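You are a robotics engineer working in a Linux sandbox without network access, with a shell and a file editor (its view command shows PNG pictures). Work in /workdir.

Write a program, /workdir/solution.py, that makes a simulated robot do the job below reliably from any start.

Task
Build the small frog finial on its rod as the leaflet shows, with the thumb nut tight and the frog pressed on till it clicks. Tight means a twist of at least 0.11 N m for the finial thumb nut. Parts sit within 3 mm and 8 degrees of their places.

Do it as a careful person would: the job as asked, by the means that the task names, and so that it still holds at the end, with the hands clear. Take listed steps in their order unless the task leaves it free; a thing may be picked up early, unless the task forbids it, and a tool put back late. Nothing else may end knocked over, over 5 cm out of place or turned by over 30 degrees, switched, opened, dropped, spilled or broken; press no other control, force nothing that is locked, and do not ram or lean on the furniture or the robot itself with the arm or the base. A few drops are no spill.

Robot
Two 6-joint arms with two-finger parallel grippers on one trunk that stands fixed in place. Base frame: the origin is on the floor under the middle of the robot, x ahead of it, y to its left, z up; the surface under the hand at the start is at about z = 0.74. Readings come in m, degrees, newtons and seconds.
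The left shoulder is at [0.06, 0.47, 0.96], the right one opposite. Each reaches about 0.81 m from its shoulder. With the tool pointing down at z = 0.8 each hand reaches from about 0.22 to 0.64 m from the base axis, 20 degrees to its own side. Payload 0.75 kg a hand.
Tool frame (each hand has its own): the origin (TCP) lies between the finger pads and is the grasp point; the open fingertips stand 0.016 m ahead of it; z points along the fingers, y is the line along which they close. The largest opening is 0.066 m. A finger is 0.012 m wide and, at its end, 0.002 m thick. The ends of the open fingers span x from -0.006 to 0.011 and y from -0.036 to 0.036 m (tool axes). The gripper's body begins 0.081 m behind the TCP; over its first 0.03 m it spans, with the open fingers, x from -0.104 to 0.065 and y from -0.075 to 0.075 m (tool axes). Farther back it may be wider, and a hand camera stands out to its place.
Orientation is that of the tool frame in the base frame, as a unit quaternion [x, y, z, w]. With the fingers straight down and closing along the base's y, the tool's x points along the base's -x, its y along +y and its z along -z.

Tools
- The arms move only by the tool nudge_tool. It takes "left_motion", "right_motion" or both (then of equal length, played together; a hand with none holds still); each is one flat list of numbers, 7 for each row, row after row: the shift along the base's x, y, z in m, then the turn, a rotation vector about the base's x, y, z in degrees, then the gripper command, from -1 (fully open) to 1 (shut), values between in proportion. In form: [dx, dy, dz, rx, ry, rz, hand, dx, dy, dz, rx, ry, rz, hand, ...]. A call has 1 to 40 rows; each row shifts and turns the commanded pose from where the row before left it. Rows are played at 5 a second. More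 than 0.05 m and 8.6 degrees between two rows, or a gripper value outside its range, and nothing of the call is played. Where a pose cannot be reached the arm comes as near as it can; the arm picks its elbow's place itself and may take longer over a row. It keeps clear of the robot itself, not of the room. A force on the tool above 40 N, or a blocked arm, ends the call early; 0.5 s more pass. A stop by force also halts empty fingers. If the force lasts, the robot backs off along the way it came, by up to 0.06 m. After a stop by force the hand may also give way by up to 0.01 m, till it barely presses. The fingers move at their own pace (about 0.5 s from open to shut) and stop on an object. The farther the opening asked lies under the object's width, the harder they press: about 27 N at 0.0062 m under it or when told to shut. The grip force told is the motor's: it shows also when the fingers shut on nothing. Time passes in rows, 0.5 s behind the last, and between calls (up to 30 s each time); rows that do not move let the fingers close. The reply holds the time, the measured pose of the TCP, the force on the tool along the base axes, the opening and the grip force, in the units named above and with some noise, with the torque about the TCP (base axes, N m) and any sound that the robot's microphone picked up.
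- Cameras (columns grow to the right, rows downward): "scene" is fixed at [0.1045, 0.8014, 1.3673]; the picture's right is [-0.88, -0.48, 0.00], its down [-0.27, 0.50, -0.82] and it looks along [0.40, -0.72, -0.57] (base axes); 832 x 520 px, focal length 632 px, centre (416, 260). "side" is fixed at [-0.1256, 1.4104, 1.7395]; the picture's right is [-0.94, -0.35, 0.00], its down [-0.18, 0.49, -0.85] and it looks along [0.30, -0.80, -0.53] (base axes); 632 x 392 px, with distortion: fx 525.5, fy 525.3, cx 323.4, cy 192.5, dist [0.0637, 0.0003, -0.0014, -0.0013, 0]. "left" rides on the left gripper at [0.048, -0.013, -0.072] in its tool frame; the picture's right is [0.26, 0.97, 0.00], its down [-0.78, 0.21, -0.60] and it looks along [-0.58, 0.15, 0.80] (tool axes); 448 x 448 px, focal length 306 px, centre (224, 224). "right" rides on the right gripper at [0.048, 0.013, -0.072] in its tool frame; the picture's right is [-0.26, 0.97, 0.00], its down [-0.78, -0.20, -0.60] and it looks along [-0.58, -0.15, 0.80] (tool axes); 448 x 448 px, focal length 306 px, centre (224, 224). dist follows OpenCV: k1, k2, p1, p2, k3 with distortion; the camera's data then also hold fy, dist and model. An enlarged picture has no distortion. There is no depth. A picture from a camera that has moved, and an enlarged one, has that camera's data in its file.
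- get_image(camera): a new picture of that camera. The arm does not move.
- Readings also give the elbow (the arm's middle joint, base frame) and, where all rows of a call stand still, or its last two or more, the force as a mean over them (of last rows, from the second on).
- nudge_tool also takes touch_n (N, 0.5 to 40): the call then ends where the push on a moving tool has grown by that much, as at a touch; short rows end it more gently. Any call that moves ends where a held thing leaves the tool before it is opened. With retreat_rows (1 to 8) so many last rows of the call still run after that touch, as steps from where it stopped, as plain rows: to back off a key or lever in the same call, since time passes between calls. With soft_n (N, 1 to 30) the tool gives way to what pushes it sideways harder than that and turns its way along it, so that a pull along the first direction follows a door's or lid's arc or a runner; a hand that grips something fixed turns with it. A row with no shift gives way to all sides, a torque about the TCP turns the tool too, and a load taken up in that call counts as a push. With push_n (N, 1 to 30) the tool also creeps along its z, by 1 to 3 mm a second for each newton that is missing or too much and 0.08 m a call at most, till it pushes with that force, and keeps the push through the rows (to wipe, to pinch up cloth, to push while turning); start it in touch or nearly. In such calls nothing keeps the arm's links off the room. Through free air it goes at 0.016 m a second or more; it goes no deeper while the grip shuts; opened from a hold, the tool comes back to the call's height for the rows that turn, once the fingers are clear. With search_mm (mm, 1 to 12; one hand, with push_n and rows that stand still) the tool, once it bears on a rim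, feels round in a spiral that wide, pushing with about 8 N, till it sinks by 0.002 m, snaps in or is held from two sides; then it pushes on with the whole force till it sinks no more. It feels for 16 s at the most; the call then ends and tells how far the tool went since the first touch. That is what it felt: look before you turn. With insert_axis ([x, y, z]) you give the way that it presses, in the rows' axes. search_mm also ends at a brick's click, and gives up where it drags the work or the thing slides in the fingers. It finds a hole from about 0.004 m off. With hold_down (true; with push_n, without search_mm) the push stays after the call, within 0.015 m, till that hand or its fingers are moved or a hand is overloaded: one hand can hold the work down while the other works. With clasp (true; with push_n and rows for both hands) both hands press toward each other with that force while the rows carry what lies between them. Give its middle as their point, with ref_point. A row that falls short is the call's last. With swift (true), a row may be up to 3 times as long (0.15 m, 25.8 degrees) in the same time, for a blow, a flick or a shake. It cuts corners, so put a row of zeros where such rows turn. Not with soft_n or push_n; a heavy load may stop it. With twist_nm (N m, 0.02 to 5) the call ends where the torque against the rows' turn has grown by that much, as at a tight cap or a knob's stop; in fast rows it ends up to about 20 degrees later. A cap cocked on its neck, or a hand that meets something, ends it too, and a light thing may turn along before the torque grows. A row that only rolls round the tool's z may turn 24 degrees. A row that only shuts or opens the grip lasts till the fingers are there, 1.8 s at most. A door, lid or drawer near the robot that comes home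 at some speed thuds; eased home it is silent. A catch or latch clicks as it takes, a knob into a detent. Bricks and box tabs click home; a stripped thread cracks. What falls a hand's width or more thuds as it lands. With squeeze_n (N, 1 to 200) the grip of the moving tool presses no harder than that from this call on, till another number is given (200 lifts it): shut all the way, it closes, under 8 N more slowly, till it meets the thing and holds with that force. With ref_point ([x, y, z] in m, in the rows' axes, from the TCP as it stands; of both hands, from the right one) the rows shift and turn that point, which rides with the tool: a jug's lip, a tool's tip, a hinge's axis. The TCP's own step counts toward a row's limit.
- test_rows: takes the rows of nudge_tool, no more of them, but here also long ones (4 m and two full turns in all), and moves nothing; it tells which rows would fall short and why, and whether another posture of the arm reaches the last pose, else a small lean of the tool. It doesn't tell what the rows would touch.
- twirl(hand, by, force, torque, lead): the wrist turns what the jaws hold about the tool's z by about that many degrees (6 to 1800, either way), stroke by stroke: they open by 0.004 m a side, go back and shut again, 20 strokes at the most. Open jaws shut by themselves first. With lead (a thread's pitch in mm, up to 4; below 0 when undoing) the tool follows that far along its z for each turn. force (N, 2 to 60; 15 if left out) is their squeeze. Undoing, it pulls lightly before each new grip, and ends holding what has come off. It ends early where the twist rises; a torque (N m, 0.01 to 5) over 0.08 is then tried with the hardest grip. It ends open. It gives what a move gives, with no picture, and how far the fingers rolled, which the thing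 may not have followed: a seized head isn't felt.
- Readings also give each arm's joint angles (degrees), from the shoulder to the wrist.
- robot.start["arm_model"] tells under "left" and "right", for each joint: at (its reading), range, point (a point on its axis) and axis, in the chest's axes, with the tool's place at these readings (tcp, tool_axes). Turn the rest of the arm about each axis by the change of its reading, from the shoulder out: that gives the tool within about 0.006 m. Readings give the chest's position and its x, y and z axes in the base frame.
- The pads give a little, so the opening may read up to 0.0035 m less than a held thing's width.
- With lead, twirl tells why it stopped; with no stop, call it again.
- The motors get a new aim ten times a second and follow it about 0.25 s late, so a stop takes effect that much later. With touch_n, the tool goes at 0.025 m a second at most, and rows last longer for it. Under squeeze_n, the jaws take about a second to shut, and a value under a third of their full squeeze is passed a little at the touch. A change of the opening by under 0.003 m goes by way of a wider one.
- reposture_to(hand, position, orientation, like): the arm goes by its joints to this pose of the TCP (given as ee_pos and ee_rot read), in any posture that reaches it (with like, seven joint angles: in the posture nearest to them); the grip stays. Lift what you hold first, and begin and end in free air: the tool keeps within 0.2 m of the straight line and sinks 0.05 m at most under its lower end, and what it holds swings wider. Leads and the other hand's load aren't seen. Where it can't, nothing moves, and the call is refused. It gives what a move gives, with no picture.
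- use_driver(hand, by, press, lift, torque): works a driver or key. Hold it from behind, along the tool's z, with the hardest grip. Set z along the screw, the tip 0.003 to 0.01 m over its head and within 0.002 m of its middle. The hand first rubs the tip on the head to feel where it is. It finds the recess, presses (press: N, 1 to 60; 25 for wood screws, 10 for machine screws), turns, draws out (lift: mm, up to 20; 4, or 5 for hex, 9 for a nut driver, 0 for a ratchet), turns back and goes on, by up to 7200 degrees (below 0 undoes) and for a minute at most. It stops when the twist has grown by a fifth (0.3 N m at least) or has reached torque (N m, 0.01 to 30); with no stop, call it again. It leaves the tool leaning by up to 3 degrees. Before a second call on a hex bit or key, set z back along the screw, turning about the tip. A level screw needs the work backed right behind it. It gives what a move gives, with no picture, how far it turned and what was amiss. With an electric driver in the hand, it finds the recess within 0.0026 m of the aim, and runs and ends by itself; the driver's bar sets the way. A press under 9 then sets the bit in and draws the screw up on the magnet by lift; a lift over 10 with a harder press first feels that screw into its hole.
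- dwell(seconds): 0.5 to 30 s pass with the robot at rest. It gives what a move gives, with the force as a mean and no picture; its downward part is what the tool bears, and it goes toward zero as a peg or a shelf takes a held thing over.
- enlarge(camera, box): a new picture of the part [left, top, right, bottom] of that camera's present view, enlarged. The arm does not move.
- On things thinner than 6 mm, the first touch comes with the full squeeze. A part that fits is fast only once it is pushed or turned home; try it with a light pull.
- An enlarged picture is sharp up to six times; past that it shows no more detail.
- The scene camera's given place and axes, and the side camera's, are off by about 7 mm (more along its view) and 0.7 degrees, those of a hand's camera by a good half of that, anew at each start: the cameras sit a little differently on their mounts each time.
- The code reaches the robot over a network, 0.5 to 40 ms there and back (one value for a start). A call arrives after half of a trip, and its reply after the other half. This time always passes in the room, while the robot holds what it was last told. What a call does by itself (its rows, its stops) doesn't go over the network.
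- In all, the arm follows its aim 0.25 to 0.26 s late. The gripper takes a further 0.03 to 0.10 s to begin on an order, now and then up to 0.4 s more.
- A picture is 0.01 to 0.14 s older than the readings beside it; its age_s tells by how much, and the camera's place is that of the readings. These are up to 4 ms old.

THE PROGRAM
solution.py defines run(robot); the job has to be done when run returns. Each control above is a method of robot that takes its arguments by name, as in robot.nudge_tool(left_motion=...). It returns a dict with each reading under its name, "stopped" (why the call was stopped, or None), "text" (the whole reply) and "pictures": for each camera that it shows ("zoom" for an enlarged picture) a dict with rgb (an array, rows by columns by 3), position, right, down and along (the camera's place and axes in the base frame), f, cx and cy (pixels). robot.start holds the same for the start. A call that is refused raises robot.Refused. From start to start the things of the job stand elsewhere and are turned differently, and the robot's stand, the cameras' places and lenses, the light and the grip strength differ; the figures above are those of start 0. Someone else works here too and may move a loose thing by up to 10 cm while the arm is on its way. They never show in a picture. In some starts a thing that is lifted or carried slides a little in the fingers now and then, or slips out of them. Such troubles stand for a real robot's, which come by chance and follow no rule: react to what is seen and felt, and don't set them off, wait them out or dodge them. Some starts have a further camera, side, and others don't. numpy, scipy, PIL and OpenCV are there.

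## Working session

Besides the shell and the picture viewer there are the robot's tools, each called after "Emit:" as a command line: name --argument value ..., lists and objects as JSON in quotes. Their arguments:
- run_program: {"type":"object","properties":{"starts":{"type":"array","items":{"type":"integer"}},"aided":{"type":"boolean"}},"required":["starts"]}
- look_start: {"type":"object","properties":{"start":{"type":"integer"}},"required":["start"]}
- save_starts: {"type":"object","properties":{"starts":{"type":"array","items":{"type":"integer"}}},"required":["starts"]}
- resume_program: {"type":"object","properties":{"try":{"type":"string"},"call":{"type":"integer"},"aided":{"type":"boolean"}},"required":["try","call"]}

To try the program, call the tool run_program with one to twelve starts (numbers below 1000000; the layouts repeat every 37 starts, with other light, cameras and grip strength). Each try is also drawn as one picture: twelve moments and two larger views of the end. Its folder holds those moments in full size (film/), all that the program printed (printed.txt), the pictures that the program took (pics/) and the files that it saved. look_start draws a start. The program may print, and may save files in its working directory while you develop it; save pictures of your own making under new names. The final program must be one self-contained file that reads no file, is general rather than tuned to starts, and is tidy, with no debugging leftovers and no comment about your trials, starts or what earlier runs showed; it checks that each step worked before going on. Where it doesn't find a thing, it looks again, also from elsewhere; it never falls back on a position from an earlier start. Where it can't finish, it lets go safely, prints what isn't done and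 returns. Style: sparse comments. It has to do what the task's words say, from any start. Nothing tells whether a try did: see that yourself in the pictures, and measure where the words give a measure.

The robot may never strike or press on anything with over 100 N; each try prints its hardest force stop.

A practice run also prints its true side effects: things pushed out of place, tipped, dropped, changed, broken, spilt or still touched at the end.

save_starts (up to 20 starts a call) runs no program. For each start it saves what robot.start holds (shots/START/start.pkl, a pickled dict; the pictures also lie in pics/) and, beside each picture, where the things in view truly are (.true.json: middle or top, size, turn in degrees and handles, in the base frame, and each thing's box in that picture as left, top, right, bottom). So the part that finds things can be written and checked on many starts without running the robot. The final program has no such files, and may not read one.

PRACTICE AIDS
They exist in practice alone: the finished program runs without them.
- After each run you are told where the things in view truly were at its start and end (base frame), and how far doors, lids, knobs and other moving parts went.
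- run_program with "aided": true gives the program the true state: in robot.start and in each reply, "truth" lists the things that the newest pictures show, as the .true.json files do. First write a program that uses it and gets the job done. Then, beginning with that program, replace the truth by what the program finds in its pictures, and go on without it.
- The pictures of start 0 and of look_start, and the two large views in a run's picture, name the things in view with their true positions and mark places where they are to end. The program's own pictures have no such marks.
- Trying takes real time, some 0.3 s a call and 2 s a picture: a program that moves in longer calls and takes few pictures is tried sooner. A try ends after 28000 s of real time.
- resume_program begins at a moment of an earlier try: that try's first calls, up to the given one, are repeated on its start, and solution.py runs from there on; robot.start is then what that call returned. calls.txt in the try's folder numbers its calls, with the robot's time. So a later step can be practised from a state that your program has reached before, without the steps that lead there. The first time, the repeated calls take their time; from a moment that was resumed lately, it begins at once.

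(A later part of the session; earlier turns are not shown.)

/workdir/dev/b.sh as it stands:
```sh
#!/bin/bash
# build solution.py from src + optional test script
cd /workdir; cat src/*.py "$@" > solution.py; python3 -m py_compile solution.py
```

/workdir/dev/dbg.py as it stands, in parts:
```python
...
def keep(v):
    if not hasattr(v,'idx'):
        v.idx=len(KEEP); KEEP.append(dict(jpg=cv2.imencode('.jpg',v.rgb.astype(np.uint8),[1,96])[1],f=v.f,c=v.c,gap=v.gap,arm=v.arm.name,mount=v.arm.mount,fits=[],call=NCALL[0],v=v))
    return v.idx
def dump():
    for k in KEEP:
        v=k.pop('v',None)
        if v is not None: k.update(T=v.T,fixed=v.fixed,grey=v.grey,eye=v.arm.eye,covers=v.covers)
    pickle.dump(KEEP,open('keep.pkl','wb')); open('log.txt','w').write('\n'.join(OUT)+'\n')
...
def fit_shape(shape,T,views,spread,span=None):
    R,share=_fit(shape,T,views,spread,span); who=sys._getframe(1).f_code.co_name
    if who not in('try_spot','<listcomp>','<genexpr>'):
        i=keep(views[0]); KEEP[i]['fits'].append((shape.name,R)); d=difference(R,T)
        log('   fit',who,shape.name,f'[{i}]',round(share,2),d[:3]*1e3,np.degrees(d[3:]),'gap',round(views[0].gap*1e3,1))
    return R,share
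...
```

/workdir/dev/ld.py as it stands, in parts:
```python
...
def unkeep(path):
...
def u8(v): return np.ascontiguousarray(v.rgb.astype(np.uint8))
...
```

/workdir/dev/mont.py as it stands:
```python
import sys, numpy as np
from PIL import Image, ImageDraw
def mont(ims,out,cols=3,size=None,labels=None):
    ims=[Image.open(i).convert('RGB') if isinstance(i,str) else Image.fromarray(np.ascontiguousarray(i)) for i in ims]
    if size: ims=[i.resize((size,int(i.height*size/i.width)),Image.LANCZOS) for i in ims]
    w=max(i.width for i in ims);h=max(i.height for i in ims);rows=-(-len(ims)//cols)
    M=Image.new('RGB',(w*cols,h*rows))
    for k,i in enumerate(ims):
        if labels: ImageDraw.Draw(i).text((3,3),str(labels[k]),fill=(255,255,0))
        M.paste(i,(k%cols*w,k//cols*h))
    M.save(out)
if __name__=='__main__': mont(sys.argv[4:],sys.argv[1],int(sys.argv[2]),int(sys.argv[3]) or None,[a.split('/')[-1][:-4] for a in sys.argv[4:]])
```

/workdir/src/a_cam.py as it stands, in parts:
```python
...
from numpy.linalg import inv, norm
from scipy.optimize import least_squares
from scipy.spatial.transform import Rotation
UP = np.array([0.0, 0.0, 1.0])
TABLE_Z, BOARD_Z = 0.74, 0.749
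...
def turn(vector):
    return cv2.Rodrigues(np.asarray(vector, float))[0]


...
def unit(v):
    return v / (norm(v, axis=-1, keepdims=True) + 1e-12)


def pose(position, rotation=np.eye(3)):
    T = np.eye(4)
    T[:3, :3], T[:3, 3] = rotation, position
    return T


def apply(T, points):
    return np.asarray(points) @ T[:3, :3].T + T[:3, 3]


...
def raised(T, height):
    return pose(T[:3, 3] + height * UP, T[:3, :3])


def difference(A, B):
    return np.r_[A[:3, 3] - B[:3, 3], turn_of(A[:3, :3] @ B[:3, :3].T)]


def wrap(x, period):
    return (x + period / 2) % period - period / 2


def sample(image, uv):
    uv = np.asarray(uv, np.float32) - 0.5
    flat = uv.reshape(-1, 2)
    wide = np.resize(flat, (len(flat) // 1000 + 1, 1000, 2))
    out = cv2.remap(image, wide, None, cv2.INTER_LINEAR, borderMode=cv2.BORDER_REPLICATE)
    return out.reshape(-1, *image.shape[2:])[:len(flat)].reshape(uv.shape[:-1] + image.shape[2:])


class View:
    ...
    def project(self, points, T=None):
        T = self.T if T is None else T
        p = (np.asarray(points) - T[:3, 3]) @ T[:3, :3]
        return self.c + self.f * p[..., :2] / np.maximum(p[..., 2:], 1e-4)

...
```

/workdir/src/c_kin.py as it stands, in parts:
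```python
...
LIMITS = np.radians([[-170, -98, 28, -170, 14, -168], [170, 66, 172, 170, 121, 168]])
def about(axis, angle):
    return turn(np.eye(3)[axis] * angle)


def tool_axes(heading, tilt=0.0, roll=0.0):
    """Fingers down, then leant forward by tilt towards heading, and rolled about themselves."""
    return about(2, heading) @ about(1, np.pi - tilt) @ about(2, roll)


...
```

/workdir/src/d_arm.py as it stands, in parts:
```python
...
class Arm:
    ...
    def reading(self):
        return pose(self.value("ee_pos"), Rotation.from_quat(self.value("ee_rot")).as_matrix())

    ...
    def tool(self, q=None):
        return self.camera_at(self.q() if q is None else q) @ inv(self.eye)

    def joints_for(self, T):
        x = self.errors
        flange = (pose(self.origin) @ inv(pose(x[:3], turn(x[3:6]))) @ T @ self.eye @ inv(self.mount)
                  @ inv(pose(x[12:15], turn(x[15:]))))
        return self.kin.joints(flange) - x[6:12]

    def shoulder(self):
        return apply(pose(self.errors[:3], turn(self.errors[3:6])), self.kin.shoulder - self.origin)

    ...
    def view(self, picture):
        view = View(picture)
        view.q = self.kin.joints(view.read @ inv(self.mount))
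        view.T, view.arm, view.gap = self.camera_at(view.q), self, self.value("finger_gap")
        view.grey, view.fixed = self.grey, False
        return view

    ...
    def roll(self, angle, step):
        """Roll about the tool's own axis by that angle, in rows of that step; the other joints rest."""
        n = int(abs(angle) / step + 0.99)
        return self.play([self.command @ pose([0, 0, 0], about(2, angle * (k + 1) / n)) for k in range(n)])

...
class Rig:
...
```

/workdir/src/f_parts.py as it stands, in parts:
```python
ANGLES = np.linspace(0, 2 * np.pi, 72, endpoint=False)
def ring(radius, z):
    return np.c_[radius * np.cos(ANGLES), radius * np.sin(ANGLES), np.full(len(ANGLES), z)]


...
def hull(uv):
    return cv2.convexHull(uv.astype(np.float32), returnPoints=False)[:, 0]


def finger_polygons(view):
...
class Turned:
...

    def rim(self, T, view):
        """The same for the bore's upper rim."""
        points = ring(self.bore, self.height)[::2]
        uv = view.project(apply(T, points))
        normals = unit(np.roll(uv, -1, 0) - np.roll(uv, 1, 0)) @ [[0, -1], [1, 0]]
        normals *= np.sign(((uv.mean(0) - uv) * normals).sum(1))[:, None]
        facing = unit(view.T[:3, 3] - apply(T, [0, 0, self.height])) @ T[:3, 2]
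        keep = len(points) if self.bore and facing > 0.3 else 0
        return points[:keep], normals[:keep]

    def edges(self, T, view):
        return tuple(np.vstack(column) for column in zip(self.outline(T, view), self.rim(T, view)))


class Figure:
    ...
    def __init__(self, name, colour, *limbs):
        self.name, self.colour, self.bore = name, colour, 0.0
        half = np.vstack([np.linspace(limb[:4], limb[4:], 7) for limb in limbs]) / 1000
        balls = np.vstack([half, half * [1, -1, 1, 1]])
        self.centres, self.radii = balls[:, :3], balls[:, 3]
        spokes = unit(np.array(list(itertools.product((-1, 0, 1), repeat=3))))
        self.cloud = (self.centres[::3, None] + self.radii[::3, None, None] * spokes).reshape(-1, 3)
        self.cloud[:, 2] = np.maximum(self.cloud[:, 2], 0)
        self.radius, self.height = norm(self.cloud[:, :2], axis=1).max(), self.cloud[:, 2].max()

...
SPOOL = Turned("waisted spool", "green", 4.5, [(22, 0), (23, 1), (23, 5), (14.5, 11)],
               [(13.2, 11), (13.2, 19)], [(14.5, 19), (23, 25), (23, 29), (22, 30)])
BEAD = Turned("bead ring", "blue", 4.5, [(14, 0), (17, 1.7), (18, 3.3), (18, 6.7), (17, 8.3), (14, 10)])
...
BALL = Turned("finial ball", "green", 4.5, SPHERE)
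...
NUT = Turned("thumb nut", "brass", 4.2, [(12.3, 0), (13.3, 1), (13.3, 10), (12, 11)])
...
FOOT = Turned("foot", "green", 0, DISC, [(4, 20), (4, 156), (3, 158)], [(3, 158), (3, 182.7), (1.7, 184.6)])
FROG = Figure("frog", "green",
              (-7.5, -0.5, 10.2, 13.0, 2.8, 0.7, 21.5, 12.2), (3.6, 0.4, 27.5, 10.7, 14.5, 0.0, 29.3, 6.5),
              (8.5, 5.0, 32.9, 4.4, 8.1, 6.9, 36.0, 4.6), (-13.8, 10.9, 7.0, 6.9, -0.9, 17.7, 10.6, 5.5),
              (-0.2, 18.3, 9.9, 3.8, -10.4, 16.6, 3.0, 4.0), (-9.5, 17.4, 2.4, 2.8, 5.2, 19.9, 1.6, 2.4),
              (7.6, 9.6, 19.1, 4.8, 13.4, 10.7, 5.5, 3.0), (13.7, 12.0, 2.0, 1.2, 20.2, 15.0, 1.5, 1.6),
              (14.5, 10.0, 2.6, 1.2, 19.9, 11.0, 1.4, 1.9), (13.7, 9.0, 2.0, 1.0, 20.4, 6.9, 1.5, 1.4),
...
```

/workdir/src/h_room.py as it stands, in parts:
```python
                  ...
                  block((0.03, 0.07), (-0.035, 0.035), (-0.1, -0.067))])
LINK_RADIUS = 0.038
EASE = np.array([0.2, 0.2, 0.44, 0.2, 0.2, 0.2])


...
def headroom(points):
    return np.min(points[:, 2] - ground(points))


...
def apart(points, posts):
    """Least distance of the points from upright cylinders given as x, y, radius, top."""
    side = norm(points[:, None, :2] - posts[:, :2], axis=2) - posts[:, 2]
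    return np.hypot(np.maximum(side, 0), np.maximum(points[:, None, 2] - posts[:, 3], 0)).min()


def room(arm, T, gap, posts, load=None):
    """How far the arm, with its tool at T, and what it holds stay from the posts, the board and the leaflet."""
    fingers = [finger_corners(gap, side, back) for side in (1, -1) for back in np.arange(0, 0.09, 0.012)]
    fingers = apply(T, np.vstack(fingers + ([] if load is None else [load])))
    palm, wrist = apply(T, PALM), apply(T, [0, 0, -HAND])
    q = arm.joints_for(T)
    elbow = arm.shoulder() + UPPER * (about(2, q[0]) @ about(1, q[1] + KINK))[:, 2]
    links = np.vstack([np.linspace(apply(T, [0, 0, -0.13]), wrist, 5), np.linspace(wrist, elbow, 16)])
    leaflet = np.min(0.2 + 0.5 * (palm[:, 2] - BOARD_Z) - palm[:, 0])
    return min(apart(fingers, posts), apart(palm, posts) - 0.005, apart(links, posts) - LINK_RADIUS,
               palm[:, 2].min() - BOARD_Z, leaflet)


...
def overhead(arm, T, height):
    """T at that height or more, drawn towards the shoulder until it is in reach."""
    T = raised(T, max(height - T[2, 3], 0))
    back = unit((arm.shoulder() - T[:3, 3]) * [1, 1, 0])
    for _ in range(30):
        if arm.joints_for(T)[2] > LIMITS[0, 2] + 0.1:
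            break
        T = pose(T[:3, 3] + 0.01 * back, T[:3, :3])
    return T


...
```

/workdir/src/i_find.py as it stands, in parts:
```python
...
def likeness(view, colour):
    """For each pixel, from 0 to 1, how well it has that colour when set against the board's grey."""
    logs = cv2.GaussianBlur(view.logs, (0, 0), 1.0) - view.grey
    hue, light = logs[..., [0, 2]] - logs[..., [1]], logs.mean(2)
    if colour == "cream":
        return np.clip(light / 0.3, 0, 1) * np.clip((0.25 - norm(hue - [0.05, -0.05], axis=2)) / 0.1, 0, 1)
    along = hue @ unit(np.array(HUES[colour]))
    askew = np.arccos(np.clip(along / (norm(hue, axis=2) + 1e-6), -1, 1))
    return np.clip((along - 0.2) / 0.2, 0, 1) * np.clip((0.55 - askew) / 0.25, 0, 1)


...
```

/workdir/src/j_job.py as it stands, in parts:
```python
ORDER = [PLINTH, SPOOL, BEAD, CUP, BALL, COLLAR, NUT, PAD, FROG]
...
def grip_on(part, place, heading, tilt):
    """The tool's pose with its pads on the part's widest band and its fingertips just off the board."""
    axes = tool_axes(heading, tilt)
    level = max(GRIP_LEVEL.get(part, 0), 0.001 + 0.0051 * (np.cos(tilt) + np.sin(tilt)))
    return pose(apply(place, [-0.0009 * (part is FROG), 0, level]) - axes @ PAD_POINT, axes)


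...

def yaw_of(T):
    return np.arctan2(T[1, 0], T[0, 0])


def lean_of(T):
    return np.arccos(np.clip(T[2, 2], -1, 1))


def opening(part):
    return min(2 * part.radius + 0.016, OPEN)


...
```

```bash
cd /workdir && for s in 10 12; do grep -v "nofix" runs/035_start$s/log.txt | grep -A7 "plan_righting\| pick plinth\| pick lily\| pick bead" | cut -c1-230 | head -34; done; ls runs/035_start5/film | head -20; sed -n 20,48p runs/035_start5/calls.txt | cut -c1-200
```

```text
  18    78.9 pick plinth disc right [-117.  -243.6  757.3]
  19    86.4    fit refit plinth disc [15] 0.89 [ 0.9 -0.2 -0. ] [ 0. -0.  0.] gap 66.1
  20    88.4    fit refit plinth disc [16] 0.94 [-0.1 -0.2 -0.5] [ 0. -0.  0.] gap 66.1
  25    95.0    REPLY nudge_tool stopped in row 3 (right hand): the force on the tool passed its limit at 41 N (the readings are from after the stop); the commanded pose is now the measured one ['stops so far: 1, the hardest at 41
  26    95.7    REPLY reposture_to None ['stops so far: 1, the hardest at 41 N']
  26    95.7 TROUBLE in pick the fingers do not get down beside the plinth disc
  26    95.7 withdraw left
  27    96.8    REPLY nudge_tool None ['stops so far: 1, the hardest at 41 N']
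--
  61   178.7 pick bead ring right [ 22.1 -76.8 757.3]
  62   185.8    REPLY nudge_tool None ['stops so far: 1, the hardest at 41 N']
  63   190.8    REPLY nudge_tool None ['stops so far: 1, the hardest at 41 N']
  63   190.8    fit refit bead ring [24] 0.84 [ 0.4  0.3 -0. ] [-0. -0.  0.] gap 66.0
  64   192.6    REPLY nudge_tool None ['stops so far: 1, the hardest at 41 N']
  64   192.6    fit refit bead ring [25] 0.91 [-0.4  0.  -0.5] [-0. -0. -0.] gap 52.0
  65   193.8    REPLY nudge_tool None ['stops so far: 1, the hardest at 41 N']
  66   194.9    REPLY nudge_tool None ['stops so far: 1, the hardest at 41 N']
--
 203   613.5 pick lily pad right [-114.5   83.2  757.3]
 204   620.5    REPLY nudge_tool None ['stops so far: 2, the hardest at 41 N']
 205   627.6    REPLY nudge_tool None ['stops so far: 2, the hardest at 41 N']
 206   629.9    REPLY nudge_tool None ['stops so far: 2, the hardest at 41 N']
 206   629.9    fit refit lily pad [61] 0.72 [ 0. -0. -0.] [-0.  0. -0.] gap 66.1
 207   631.1    REPLY nudge_tool None ["right hand out of reach, approached as far as the arm can: row 3 (row 3: the arm would meet the robot's body; short by 0.01 m and 0.0 degrees)", 'stops so far: 2, the hardest at 41 N']
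 208   631.1 TROUBLE in pick reposture_to was refused: it found no way there; nothing moved
 208   631.1 withdraw left
  18    76.8 pick plinth disc right [  62.3 -289.6  757.3]
  19    81.2    fit refit plinth disc [15] 0.89 [ 0.1  0.2 -0. ] [-0. -0. -0.] gap 66.0
  20    83.2    fit refit plinth disc [16] 0.95 [ 0.  -0.1 -0.6] [-0. -0. -0.] gap 66.0
  25    90.0 TROUBLE in pick the fingers do not get down beside the plinth disc
  25    90.0 withdraw left
  27    92.1 withdraw right
  31    99.2 plan_release waisted spool left [-15.2   0.   29.4] 1.1029
  31    99.2   -> plan_release [ 45.  267.8 772.7]
--
  58   177.9 pick bead ring left [ -6.8 183.7 757.3]
  59   182.2    fit refit bead ring [24] 0.73 [ 0.2  0.  -0. ] [-0. -0. -0.] gap 66.1
  60   184.2    fit refit bead ring [25] 0.8 [ 0.1  0.2 -0.3] [-0. -0. -0.] gap 52.0
  64   189.8 TROUBLE in pick the fingers do not get down beside the bead ring
  64   189.8 withdraw left
  68   198.4 withdraw right
  75   228.8 plan_release flared cup right [-3.7 -0.  18.2] 2.4871
  75   228.8   -> plan_release [  61.1 -159.3  809.2]
--
 156   506.1 pick lily pad right [-104.3  -68.4  757.3]
 157   510.6    fit refit lily pad [57] 0.79 [ 0.2  0.2 -0. ] [ 0. -0. -0.] gap 66.0
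 158   512.8    fit refit lily pad [58] 0.91 [-0.1 -0.2 -0.7] [ 0.  0. -0.] gap 66.0
 162   518.4 TROUBLE in pick the fingers do not get down beside the lily pad
 162   518.4 withdraw left
 164   520.4 withdraw right
 168   527.5 plan_release frog right [-4.2  0.  17.4] 1.0227
 168   527.5   -> plan_release [ -52.8 -313.5  769. ]
00_0s.png
01_7s.png
02_22s.png
03_27s.png
04_36s.png
05_51s.png
06_59s.png
07_75s.png
08_85s.png
09_91s.png
10_102s.png
11_102s.png
20 43.9 s get_image
21 48.0 s nudge_tool
22 48.0 s get_image
23 50.5 s nudge_tool
24 50.5 s get_image
25 55.4 s nudge_tool
26 55.4 s get_image
27 59.3 s nudge_tool
28 59.3 s get_image
29 65.9 s nudge_tool
30 65.9 s get_image
31 74.8 s nudge_tool
32 78.5 s nudge_tool
33 78.5 s get_image
34 85.2 s nudge_tool
35 85.2 s get_image
36 87.2 s nudge_tool
37 87.3 s get_image
38 88.5 s nudge_tool
39 89.6 s nudge_tool
40 91.2 s nudge_tool
41 92.5 s nudge_tool
42 93.8 s nudge_tool
43 95.2 s nudge_tool
44 96.3 s nudge_tool
45 97.2 s nudge_tool
46 98.3 s nudge_tool
47 99.2 s nudge_tool
48 101.6 s nudge_tool
```

View /workdir/runs/035_start5/film.png

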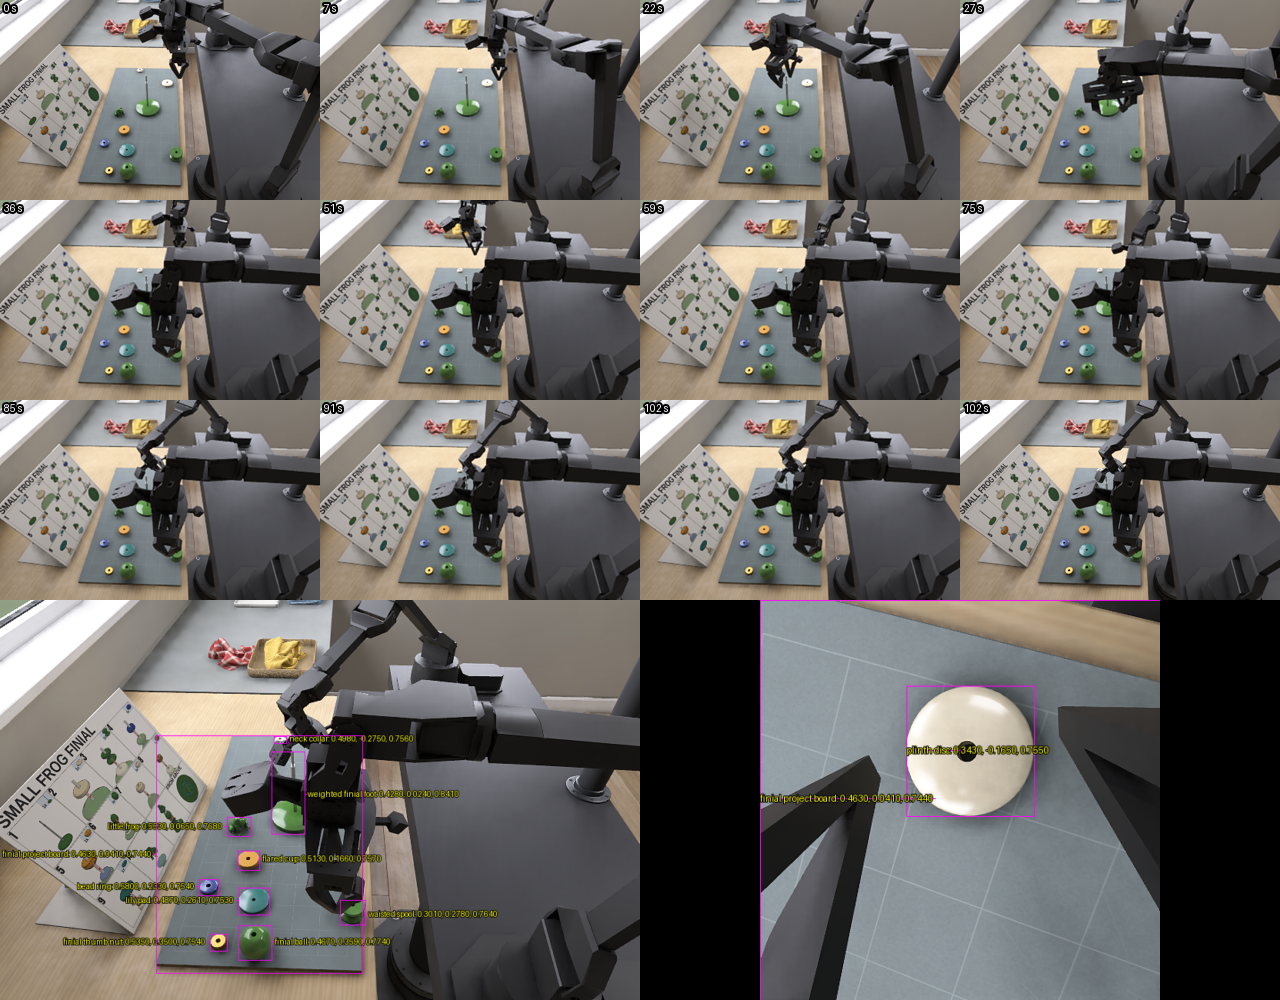

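```bash
cd /workdir && python3 - <<'P'
def sub(f,a,b):
    s=open(f).read(); assert s.count(a)==1,(f,a); open(f,'w').write(s.replace(a,b))
f='src/j_job.py'
sub(f,'(np.cos(tilt) + np.sin(tilt))','(np.cos(tilt) + abs(np.sin(tilt)))')
sub('src/h_room.py','''    """T at that height or more, drawn towards the shoulder until it is in reach."""''','''    """T at that height or more, drawn towards the shoulder and eased until it is in reach."""''')
sub('src/h_room.py','''        T = pose(T[:3, 3] + 0.01 * back, T[:3, :3])
    return T
''','''        T = pose(T[:3, 3] + 0.01 * back, T[:3, :3])
    return arm.tool(np.clip(arm.joints_for(T), *LIMITS))
''')
P
cat > tmp/t21.py <<'E'
def run(robot):
    rig=Rig(robot); a=rig.arms['right']; T0=a.reading()
    def ok(T):
        d=difference(T,T0); r=robot.test_rows(right_motion=[float(v) for v in (*d[:3],*np.degrees(d[3:]),-1)])
        return 'body' not in r['text'], r['text']
    print(ok(pose([.1,0,.76],tool_axes(0)))[1][:400])
    for y in (0.1,0,-.15,-.3):
      for tag,h,t in (('vert',0,0),('cam35',0,.61),('mot35',np.pi,-.61),('cam75',0,1.3)):
        out=[]
        for z in (.76,.78,.8,.83,.87):
            lo,hi=.1,.45
            for _ in range(6):
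                m=(lo+hi)/2
                if ok(pose([m,y,z],tool_axes(h+.01,t)))[0]: hi=m
                else: lo=m
            out.append(round(hi,3))
        print(y,tag,out)
E
dev/b.sh tmp/t21.py
```

```text
(no output)
```

Emit:
run_program --starts '[10]' --aided true

```text
start 10: the program ran to its end; ended at 2 s after 481 calls; force stops 0; side effects: none; picture: runs/036_start10/film.png
truly, at the start (base frame, m): weighted finial foot middle [0.319, -0.122, 0.841], turned -93.0 degrees; plinth disc middle [0.296, -0.331, 0.755], turned 21.0 degrees; waisted spool middle [0.459, 0.227, 0.764], turned 127.0 degrees; bead ring middle [0.441, -0.154, 0.754], turned 145.0 degrees; flared cup middle [0.575, -0.276, 0.757], turned 172.0 degrees; finial ball middle [0.424, -0.015, 0.774], turned 11.0 degrees; neck collar middle [0.314, -0.228, 0.756], turned 175.0 degrees; lily pad middle [0.313, -0.004, 0.753], turned 30.0 degrees; finial thumb nut middle [0.371, 0.067, 0.754], turned -179.0 degrees; little frog middle [0.54, -0.168, 0.768], turned -166.0 degrees; finial project board middle [0.42, -0.085, 0.744], turned -90.0 degrees; finial leaflet middle [0.715, -0.071, 0.873], turned -91.0 degrees
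truly, at the end (base frame, m): weighted finial foot middle [0.319, -0.122, 0.841], turned -93.0 degrees; plinth disc middle [0.296, -0.331, 0.755], turned 21.0 degrees; waisted spool middle [0.459, 0.227, 0.764], turned 127.0 degrees; bead ring middle [0.441, -0.154, 0.754], turned 145.0 degrees; flared cup middle [0.575, -0.276, 0.757], turned 172.0 degrees; finial ball middle [0.424, -0.015, 0.774], turned 11.0 degrees; neck collar middle [0.314, -0.228, 0.756], turned 175.0 degrees; lily pad middle [0.313, -0.004, 0.753], turned 30.0 degrees; finial thumb nut middle [0.371, 0.067, 0.754], turned -179.0 degrees; little frog middle [0.54, -0.168, 0.768], turned -166.0 degrees; finial project board middle [0.42, -0.085, 0.744], turned -90.0 degrees; finial leaflet middle [0.715, -0.071, 0.873], turned -91.0 degrees
right hand would fall short: row 1 (row 1: the arm would meet the robot's body; short by 0.134 m and 0.0 degrees; no clear posture reaches the last pose from here)
0.1 vert [0.209, 0.209, 0.198, 0.193, 0.105]
0.1 cam35 [0.28, 0.28, 0.275, 0.193, 0.105]
0.1 mot35 [0.105, 0.105, 0.105, 0.105, 0.105]
0.1 cam75 [0.384, 0.379, 0.368, 0.28, 0.275]
0 vert [0.209, 0.209, 0.198, 0.193, 0.105]
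0 cam35 [0.28, 0.28, 0.275, 0.193, 0.105]
0 mot35 [0.105, 0.105, 0.105, 0.105, 0.105]
0 cam75 [0.412, 0.395, 0.384, 0.324, 0.155]
-0.15 vert [0.204, 0.204, 0.193, 0.188, 0.105]
-0.15 cam35 [0.28, 0.28, 0.27, 0.193, 0.105]
-0.15 mot35 [0.105, 0.105, 0.105, 0.105, 0.105]
-0.15 cam75 [0.395, 0.39, 0.368, 0.28, 0.105]
-0.3 vert [0.209, 0.204, 0.193, 0.188, 0.105]
-0.3 cam35 [0.28, 0.28, 0.275, 0.193, 0.105]
-0.3 mot35 [0.105, 0.105, 0.105, 0.105, 0.105]
-0.3 cam75 [0.264, 0.27, 0.27, 0.27, 0.182]
```

```bash
cd /workdir && python3 - <<'P'
def sub(f,a,b):
    s=open(f).read(); assert s.count(a)==1,(f,a); open(f,'w').write(s.replace(a,b))
f='src/h_room.py'
sub(f,'''stay from the posts, the board and the leaflet."""''','''stay from posts, board, leaflet and platform."""''')
sub(f,'''    return min(apart(fingers, posts), apart(palm, posts) - 0.005, apart(links, posts) - LINK_RADIUS,
               palm[:, 2].min() - BOARD_Z, leaflet)''','''    hand, arm_links = (np.min((points - arm.shoulder() - PLATFORM_EDGE)[:, ::2].max(1)) for points in (palm, links))
    return min(apart(fingers, posts), apart(palm, posts) - 0.005, min(apart(links, posts), arm_links) - LINK_RADIUS,
               palm[:, 2].min() - BOARD_Z, leaflet, hand)''')
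sub(f,'LINK_RADIUS = 0.038\n','LINK_RADIUS = 0.038\nPLATFORM_EDGE = np.array([0.1, 0.0, -0.135])  # from the shoulder\n')
P
cat > dev/rec.py <<'E'
exec(open('/workdir/dev/ld.py').read())
PN={p.name:p for p in ORDER+[FOOT]}
def views_of(D,idx):
    pickle.dump([D[i] for i in idx],open('/tmp/one%d.pkl'%__import__('os').getpid(),'wb')); vs=unkeep('/tmp/one%d.pkl'%__import__('os').getpid())
    for v in vs: v.covers=[]
    return vs
def records(pat='runs/035_*'):
    for r in sorted(glob.glob(pat)):
        if not glob.glob(r+'/rec.pkl'): continue
        D=pickle.load(open(r+'/keep.pkl','rb'))
        for R in pickle.load(open(r+'/rec.pkl','rb')):
            yield r,R,views_of(D,R['idx'])
def crop(v,p,half=.04,n=260):
    c=v.project([p])[0]; h=half/norm(p-v.T[:3,3])*v.f; k=n/(2*h); M=np.array([[k,0,-(c[0]-h)*k],[0,k,-(c[1]-h)*k]])
    return cv2.warpAffine(u8(v),M,(n,n),flags=cv2.INTER_CUBIC)
E
cat > tmp/o5.py <<'E'
exec(open('dev/rec.py').read())
ims=[];lab=[]
for r,R,vs in records():
    if R['part']!='survey' and R['tilt']>5 and (R['part'] in('frog','finial ball','thumb nut') or '19' in r):
        for v in vs: ims.append(crop(v,R['centre'],n=200)); lab.append(f"{r[-2:]} {R['tilt']} {'' if v.fixed else 'nofix'}")
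mont(ims,'tmp/a.png',9,200,labels=lab)
E
python3 tmp/o5.py
```

```text
(no output)
```

View /workdir/tmp/a.png

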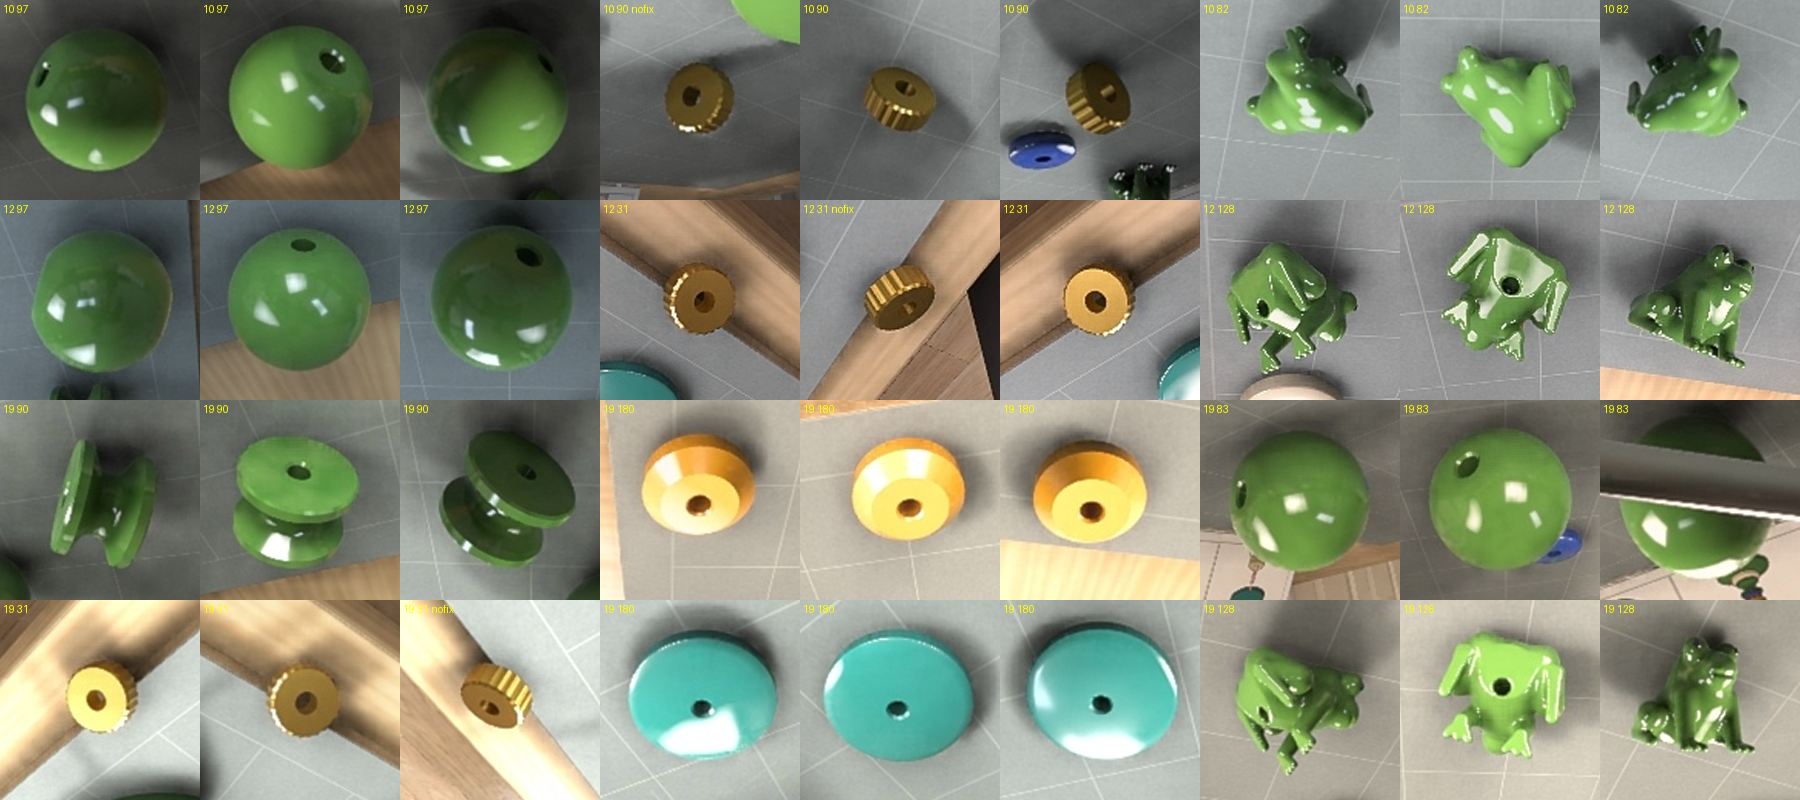

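```bash
cd /workdir && python3 - <<'P'
def sub(f,a,b):
    s=open(f).read(); assert s.count(a)==1,(f,a); open(f,'w').write(s.replace(a,b))
f='src/f_parts.py'
sub(f,'''    def rim(self, T, view):
        """The same for the bore's upper rim."""
        points = ring(self.bore, self.height)[::2]
        uv = view.project(apply(T, points))
        normals = unit(np.roll(uv, -1, 0) - np.roll(uv, 1, 0)) @ [[0, -1], [1, 0]]
        normals *= np.sign(((uv.mean(0) - uv) * normals).sum(1))[:, None]
        facing = unit(view.T[:3, 3] - apply(T, [0, 0, self.height])) @ T[:3, 2]
        keep = len(points) if self.bore and facing > 0.3 else 0
        return points[:keep], normals[:keep]
''','''    def mouth(self, T, view):
        """Points round the end of the bore that faces the camera, if one does."""
        camera = apply(inv(T), view.T[:3, 3])
        end = self.height * (camera[2] > 0)
        return ring(self.bore, end)[::2] if self.bore and abs(unit(camera - end * UP)[2]) > 0.3 else np.zeros((0, 3))

    def rim(self, T, view):
        points = self.mouth(T, view)
        uv = view.project(apply(T, points))
        return points, unit(np.roll(uv, -1, 0) - np.roll(uv, 1, 0)) @ [[0, -1], [1, 0]]
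''')
sub(f,'''        self.cloud = (self.centres[::3, None] + self.radii[::3, None, None] * spokes).reshape(-1, 3)
        self.cloud[:, 2] = np.maximum(self.cloud[:, 2], 0)
''','''        shells = np.maximum(self.centres[:, None] + self.radii[:, None, None] * spokes, [-1, -1, 0])
        self.pieces = list(shells.reshape(-1, 7, 27, 3)[:, ::6].reshape(-1, 54, 3))
        self.cloud = np.vstack(self.pieces)
''')
sub(f,'''    def edges(self, T, view):
        camera = apply(inv(T), view.T[:3, 3])
        sight''','''    def mouth(self, T, view):
        return np.zeros((0, 3))

    def edges(self, T, view):
        camera = apply(inv(T), view.T[:3, 3])
        sight''')
sub('src/a_cam.py','import least_squares','import least_squares, minimize')
f='src/i_find.py'
sub(f,'''    return np.clip((along - 0.2) / 0.2, 0, 1) * np.clip((0.55 - askew) / 0.25, 0, 1)''',
'''    palest = 0.38 if colour in ("brass", "orange") else 0.2  # the table's wood has nearly their hue
    return np.clip((along - palest) / 0.2, 0, 1) * np.clip((0.55 - askew) / 0.25, 0, 1)''')
s=open('src/j_job.py').read()
a=s.index('def yaw_of'); b=s.index('def opening'); helpers=s[a:b]
open('src/j_job.py','w').write(s[:a]+s[b:])
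sub('src/a_cam.py','def wrap(',helpers+'def wrap(')
open(f,'a').write('''

def resting(part, middle, R):
    """The pose of the part, turned by R, that rests on the ground with its middle over that spot."""
    T = pose([*middle[:2], BOARD_Z], R) @ pose([0, 0, -part.height / 2])
    return raised(T, -headroom(apply(T, part.cloud)))


def colour_map(part, view):
    """For each pixel, 1 on the part's colour, -1 off it, and 0 where other things are known to be."""
    weights = np.float32(2 * likeness(view, part.colour) - 1)
    for polygon in finger_polygons(view) + view.covers:
        cv2.fillConvexPoly(weights, np.int32(np.clip(polygon, -5000, 5000)), 0)
    return weights


def overlap(part, T, view, weights):
    """How well the part's silhouette lies on its colour, and the bore's mouth on a dark spot."""
    mask = np.zeros(weights.shape, np.uint8)
    for piece in part.pieces:
        uv = view.project(apply(T, piece))
        cv2.fillConvexPoly(mask, np.int32(16 * uv[hull(uv)] - 8), 1, shift=4)
    area = 3 * np.square(part.radius * view.f / norm(view.T[:3, 3] - apply(T, [0, 0, part.height / 2])))
    score = cv2.mean(weights, mask)[0] * cv2.countNonZero(mask) / area
    uv = view.project(apply(T, part.mouth(T, view)))
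    if len(uv):
        inner, outer = (sample(view.soft, uv.mean(0) + k * (uv - uv.mean(0)))[:, 0].mean() for k in (0.5, 1.7))
        score += 0.3 * (min(outer - inner, 0.8) - 0.1)
    return score


def any_pose(part, spot, views):
    """How the part lies near that spot, whichever way up; and the share of its edges met."""
    maps = [colour_map(part, view) for view in views]

    def score(T):
        return np.mean([overlap(part, T, view, weights) for view, weights in zip(views, maps)])

    def climb(middle, R):
        def at(x):
            return resting(part, middle[:2] + 0.005 * x[:2], turn(0.2 * x[2:]) @ R)

        start = {"initial_simplex": np.eye(6, 5) - 0.2, "maxfev": 110}
        return at(minimize(lambda x: -score(at(x)), np.zeros(5), method="Nelder-Mead", options=start).x)

    if part is FROG:
        ways = [(0, 0)] + list(itertools.product((1.45, 2.2), ANGLES[::9]))
        turns = [about(2, yaw) @ about(1, lean) @ about(2, spin) for lean, spin in ways for yaw in ANGLES[::6]]
    else:
        turns = [np.eye(3), about(1, np.pi)] + [about(2, yaw) @ about(1, lean) for lean in ANGLES[4:33:4] for yaw in ANGLES[::4]]
    for count in (2, 10):
        best = sorted(turns, key=lambda R: -score(resting(part, spot, R)))[:count]
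        poses = [climb(spot, R) for R in best]
        spot = apply(max(poses, key=score), [0, 0, part.height / 2])
    fits = [fit_shape(part, T, views, [0.003, 0.003, 0.001, 0.1, 0.1, 0.1]) for T in poses]
    flat = [about(2, yaw_of(T)) for T in poses if lean_of(T) < 0.4] if part is FROG else turns[:2]
    fits += [fit_shape(part, resting(part, spot, R), views, [0.003, 0.003, 0, 0, 0, 0.1], [0.004, 0.004, 0]) for R in flat]
    DEBUG[:] = [(np.degrees(lean_of(T)), np.degrees(np.arctan2(T[1, 2], T[0, 2])), share, score(T)) for T, share in fits]
    return max(fits, key=lambda fit: fit[1] + score(fit[0]) + 0.03 * (abs(fit[0][2, 2]) > 0.9999))


DEBUG = []
''')
P
cat > tmp/o6.py <<'E'
exec(open('dev/rec.py').read())
import time
rng=np.random.default_rng(int(sys.argv[1])); ims=[];lab=[]
for k,(r,R,vs) in enumerate(records(sys.argv[3] if len(sys.argv)>3 else 'runs/035_*')):
    if R['part']=='survey' or k%2!=int(sys.argv[2]): continue
    P=PN[R['part']]; t=time.time(); T,sh=any_pose(P,R['centre']+np.r_[rng.normal(0,.006,2),0],vs)
    L=np.degrees(lean_of(T)); D=sorted(DEBUG,key=lambda d:-d[2]-d[3]); b=D[0]; sym=P in(SPOOL,BEAD,BALL,NUT)
    ax=lambda d: about(2,np.radians(d[1]))@about(1,np.radians(d[0]))[:,2]
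    o=[d for d in D if (abs(ax(d)@ax(b)) if sym else ax(d)@ax(b))<.9]
    print(r[-7:],f"{P.name:13s} true {R['tilt']:3d} got {L:4.0f} err",(apply(T,[0,0,P.height/2])-R['centre'])*1e3,f'share {sh:.2f} best',np.array(b),'other',np.array(o[0]) if o else '',f'{time.time()-t:.0f}s',flush=True)
E
(python3 tmp/o6.py 1 0 > tmp/o6a.txt 2>&1 &) ; python3 tmp/o6.py 1 1 > tmp/o6b.txt 2>&1; sleep 20; cat tmp/o6a.txt tmp/o6b.txt | sort -k2,3
```

```text
start19 bead ring     true   0 got    0 err [ 1.09  0.32 -0.  ] share 0.76 best [178.02 -25.94   0.77   0.8 ] other  3s
start10 finial ball   true   0 got    0 err [0.03 0.06 0.04] share 0.82 best [ 0.08 62.21  0.82  1.1 ] other [ 40.48 145.91   0.67   0.91] 3s
start10 finial ball   true  97 got   98 err [-0.8  -0.36  0.52] share 0.74 best [98.33 30.87  0.74  1.06] other [141.06 -62.66   0.66   0.94] 3s
start12 finial ball   true   0 got  180 err [ 0.24 -0.07 -0.16] share 0.65 best [ 179.78 -156.12    0.65    1.  ] other [143.94  65.13   0.43   0.82] 3s
start12 finial ball   true  97 got   83 err [0.61 0.27 0.51] share 0.61 best [82.7  65.05  0.61  0.96] other [  41.2  -115.32    0.53    0.85] 3s
start19 finial ball   true   0 got  180 err [ 1.26 -0.09  0.  ] share 0.71 best [180.   158.89   0.71   1.05] other [140.41 -61.82   0.57   0.86] 4s
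start19 finial ball   true  83 got   85 err [-0.03 -0.41  0.64] share 0.58 best [ 85.06 116.16   0.58   0.56] other [138.28 -58.9    0.57   0.53] 4s
start10 flared cup    true   0 got    1 err [ 0.71  0.75 -0.14] share 0.82 best [   0.66 -136.36    0.82    0.79] other [179.26  40.02   0.61   0.57] 2s
start10 flared cup    true 180 got  179 err [ 0.45  0.04 -0.38] share 0.69 best [178.79  77.19   0.69   0.59] other [  7.56 -12.42   0.35   0.43] 2s
start12 flared cup    true   0 got    0 err [ 0.36  0.25 -0.07] share 0.88 best [  0.11 -41.03   0.88   0.68] other [179.88  49.2    0.66   0.45] 2s
start12 flared cup    true 180 got  180 err [ 0.38  0.36 -0.33] share 0.75 best [179.69 -49.18   0.75   0.95] other [  1.6  -32.65   0.41   0.77] 3s
start19 flared cup    true   0 got    0 err [-1.64 -1.52 -0.01] share 0.87 best [   0.45 -173.71    0.87    0.64] other [168.21  74.96   0.36   0.58] 2s
start19 flared cup    true 180 got  180 err [-3.6  -0.62 -0.07] share 0.72 best [179.51 -84.09   0.72   0.46] other [  3.37 -57.34   0.39   0.29] 4s
start10 frog          true  82 got   92 err [ 1.53 -1.97  1.6 ] share 0.39 best [ 92.13 -24.69   0.39   0.39] other [118.85  -0.27   0.34   0.3 ] 6s
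start12 frog          true 128 got  128 err [ 0.3   0.77 -0.81] share 0.71 best [127.95  73.67   0.71   0.49] other  6s
start19 frog          true 128 got  128 err [ 4.05 -5.06 -1.17] share 0.25 best [128.44  -7.89   0.25   0.39] other [ 130.65 -120.01    0.25    0.38] 7s
start10 lily pad      true   0 got    1 err [0.08 0.01 0.79] share 0.70 best [  0.54 -65.38   0.7    0.89] other [179.59 107.91   0.66   0.88] 2s
start12 lily pad      true   0 got    1 err [0.27 0.31 0.66] share 0.81 best [  0.67 -12.6    0.81   0.81] other [179.4  172.6    0.77   0.81] 3s
start19 lily pad      true   0 got    0 err [1.01 1.02 0.59] share 0.74 best [  0.15 -84.89   0.74   0.85] other [179.75   5.57   0.71   0.85] 2s
start19 lily pad      true 180 got    1 err [ 1.16  0.66 -0.41] share 0.69 best [  0.68 -57.09   0.69   0.87] other [179.12 102.38   0.65   0.87] 4s
start10 neck collar   true   0 got    0 err [0.69 0.01 0.  ] share 0.78 best [  0.   105.14   0.78   0.33] other [ 170.54 -151.88    0.39    0.37] 2s
start12 neck collar   true   0 got    0 err [ 0.28  0.17 -0.02] share 0.84 best [  0.3  -39.29   0.84   0.6 ] other [180.   148.92   0.41   0.58] 3s
start19 neck collar   true   0 got    1 err [-1.79 -1.12  0.02] share 0.81 best [  0.82 113.1    0.81   0.5 ] other [163.54 128.36   0.45   0.5 ] 2s
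_start5 plinth disc   true   0 got    0 err [-2.38  1.62 -0.02] share 0.83 best [  0.47 149.86   0.83   0.91] other [179.56 -28.37   0.66   0.92] 3s
start10 plinth disc   true   0 got    1 err [ 1.01 -0.02 -0.04] share 0.85 best [  0.7  154.46   0.85   0.82] other [179.31 -29.02   0.66   0.83] 3s
start12 plinth disc   true   0 got    0 err [0.2  0.26 0.02] share 0.88 best [  0.32 143.24   0.88   0.91] other [ 174.88 -151.68    0.55    0.92] 2s
start19 plinth disc   true   0 got    1 err [-1.67  0.97 -0.02] share 0.87 best [  0.63 159.05   0.87   0.84] other [179.39 -13.16   0.68   0.85] 2s
start10 thumb nut     true  90 got   90 err [-0.1  -0.29 -0.5 ] share 0.79 best [ 89.64 -88.73   0.79   0.83] other [180.    71.71   0.3    0.18] 3s
start12 thumb nut     true  31 got  150 err [-0.12 -0.04 -0.46] share 0.75 best [150.03   0.76   0.75   1.11] other [ 0.   -2.24  0.39  0.92] 2s
start19 thumb nut     true  31 got  150 err [-0.43  1.61 -0.17] share 0.71 best [150.05   0.65   0.71   0.83] other [  0.   -21.25   0.36   0.65] 3s
start10 waisted spool true  90 got   90 err [-0.4  -0.4  -0.05] share 0.74 best [90.13 29.02  0.74  1.12] other [ 24.57 125.51   0.28   0.84] 5s
start12 waisted spool true  90 got   90 err [-0.2  -0.8  -0.21] share 0.65 best [ 89.94 -89.92   0.65   1.08] other [158.75 -82.11   0.29   0.72] 3s
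start19 waisted spool true  90 got   90 err [ 2.87 -0.   -0.16] share 0.72 best [  89.98 -119.91    0.72    1.08] other [154.58  -0.72   0.31   0.8 ] 3s
```

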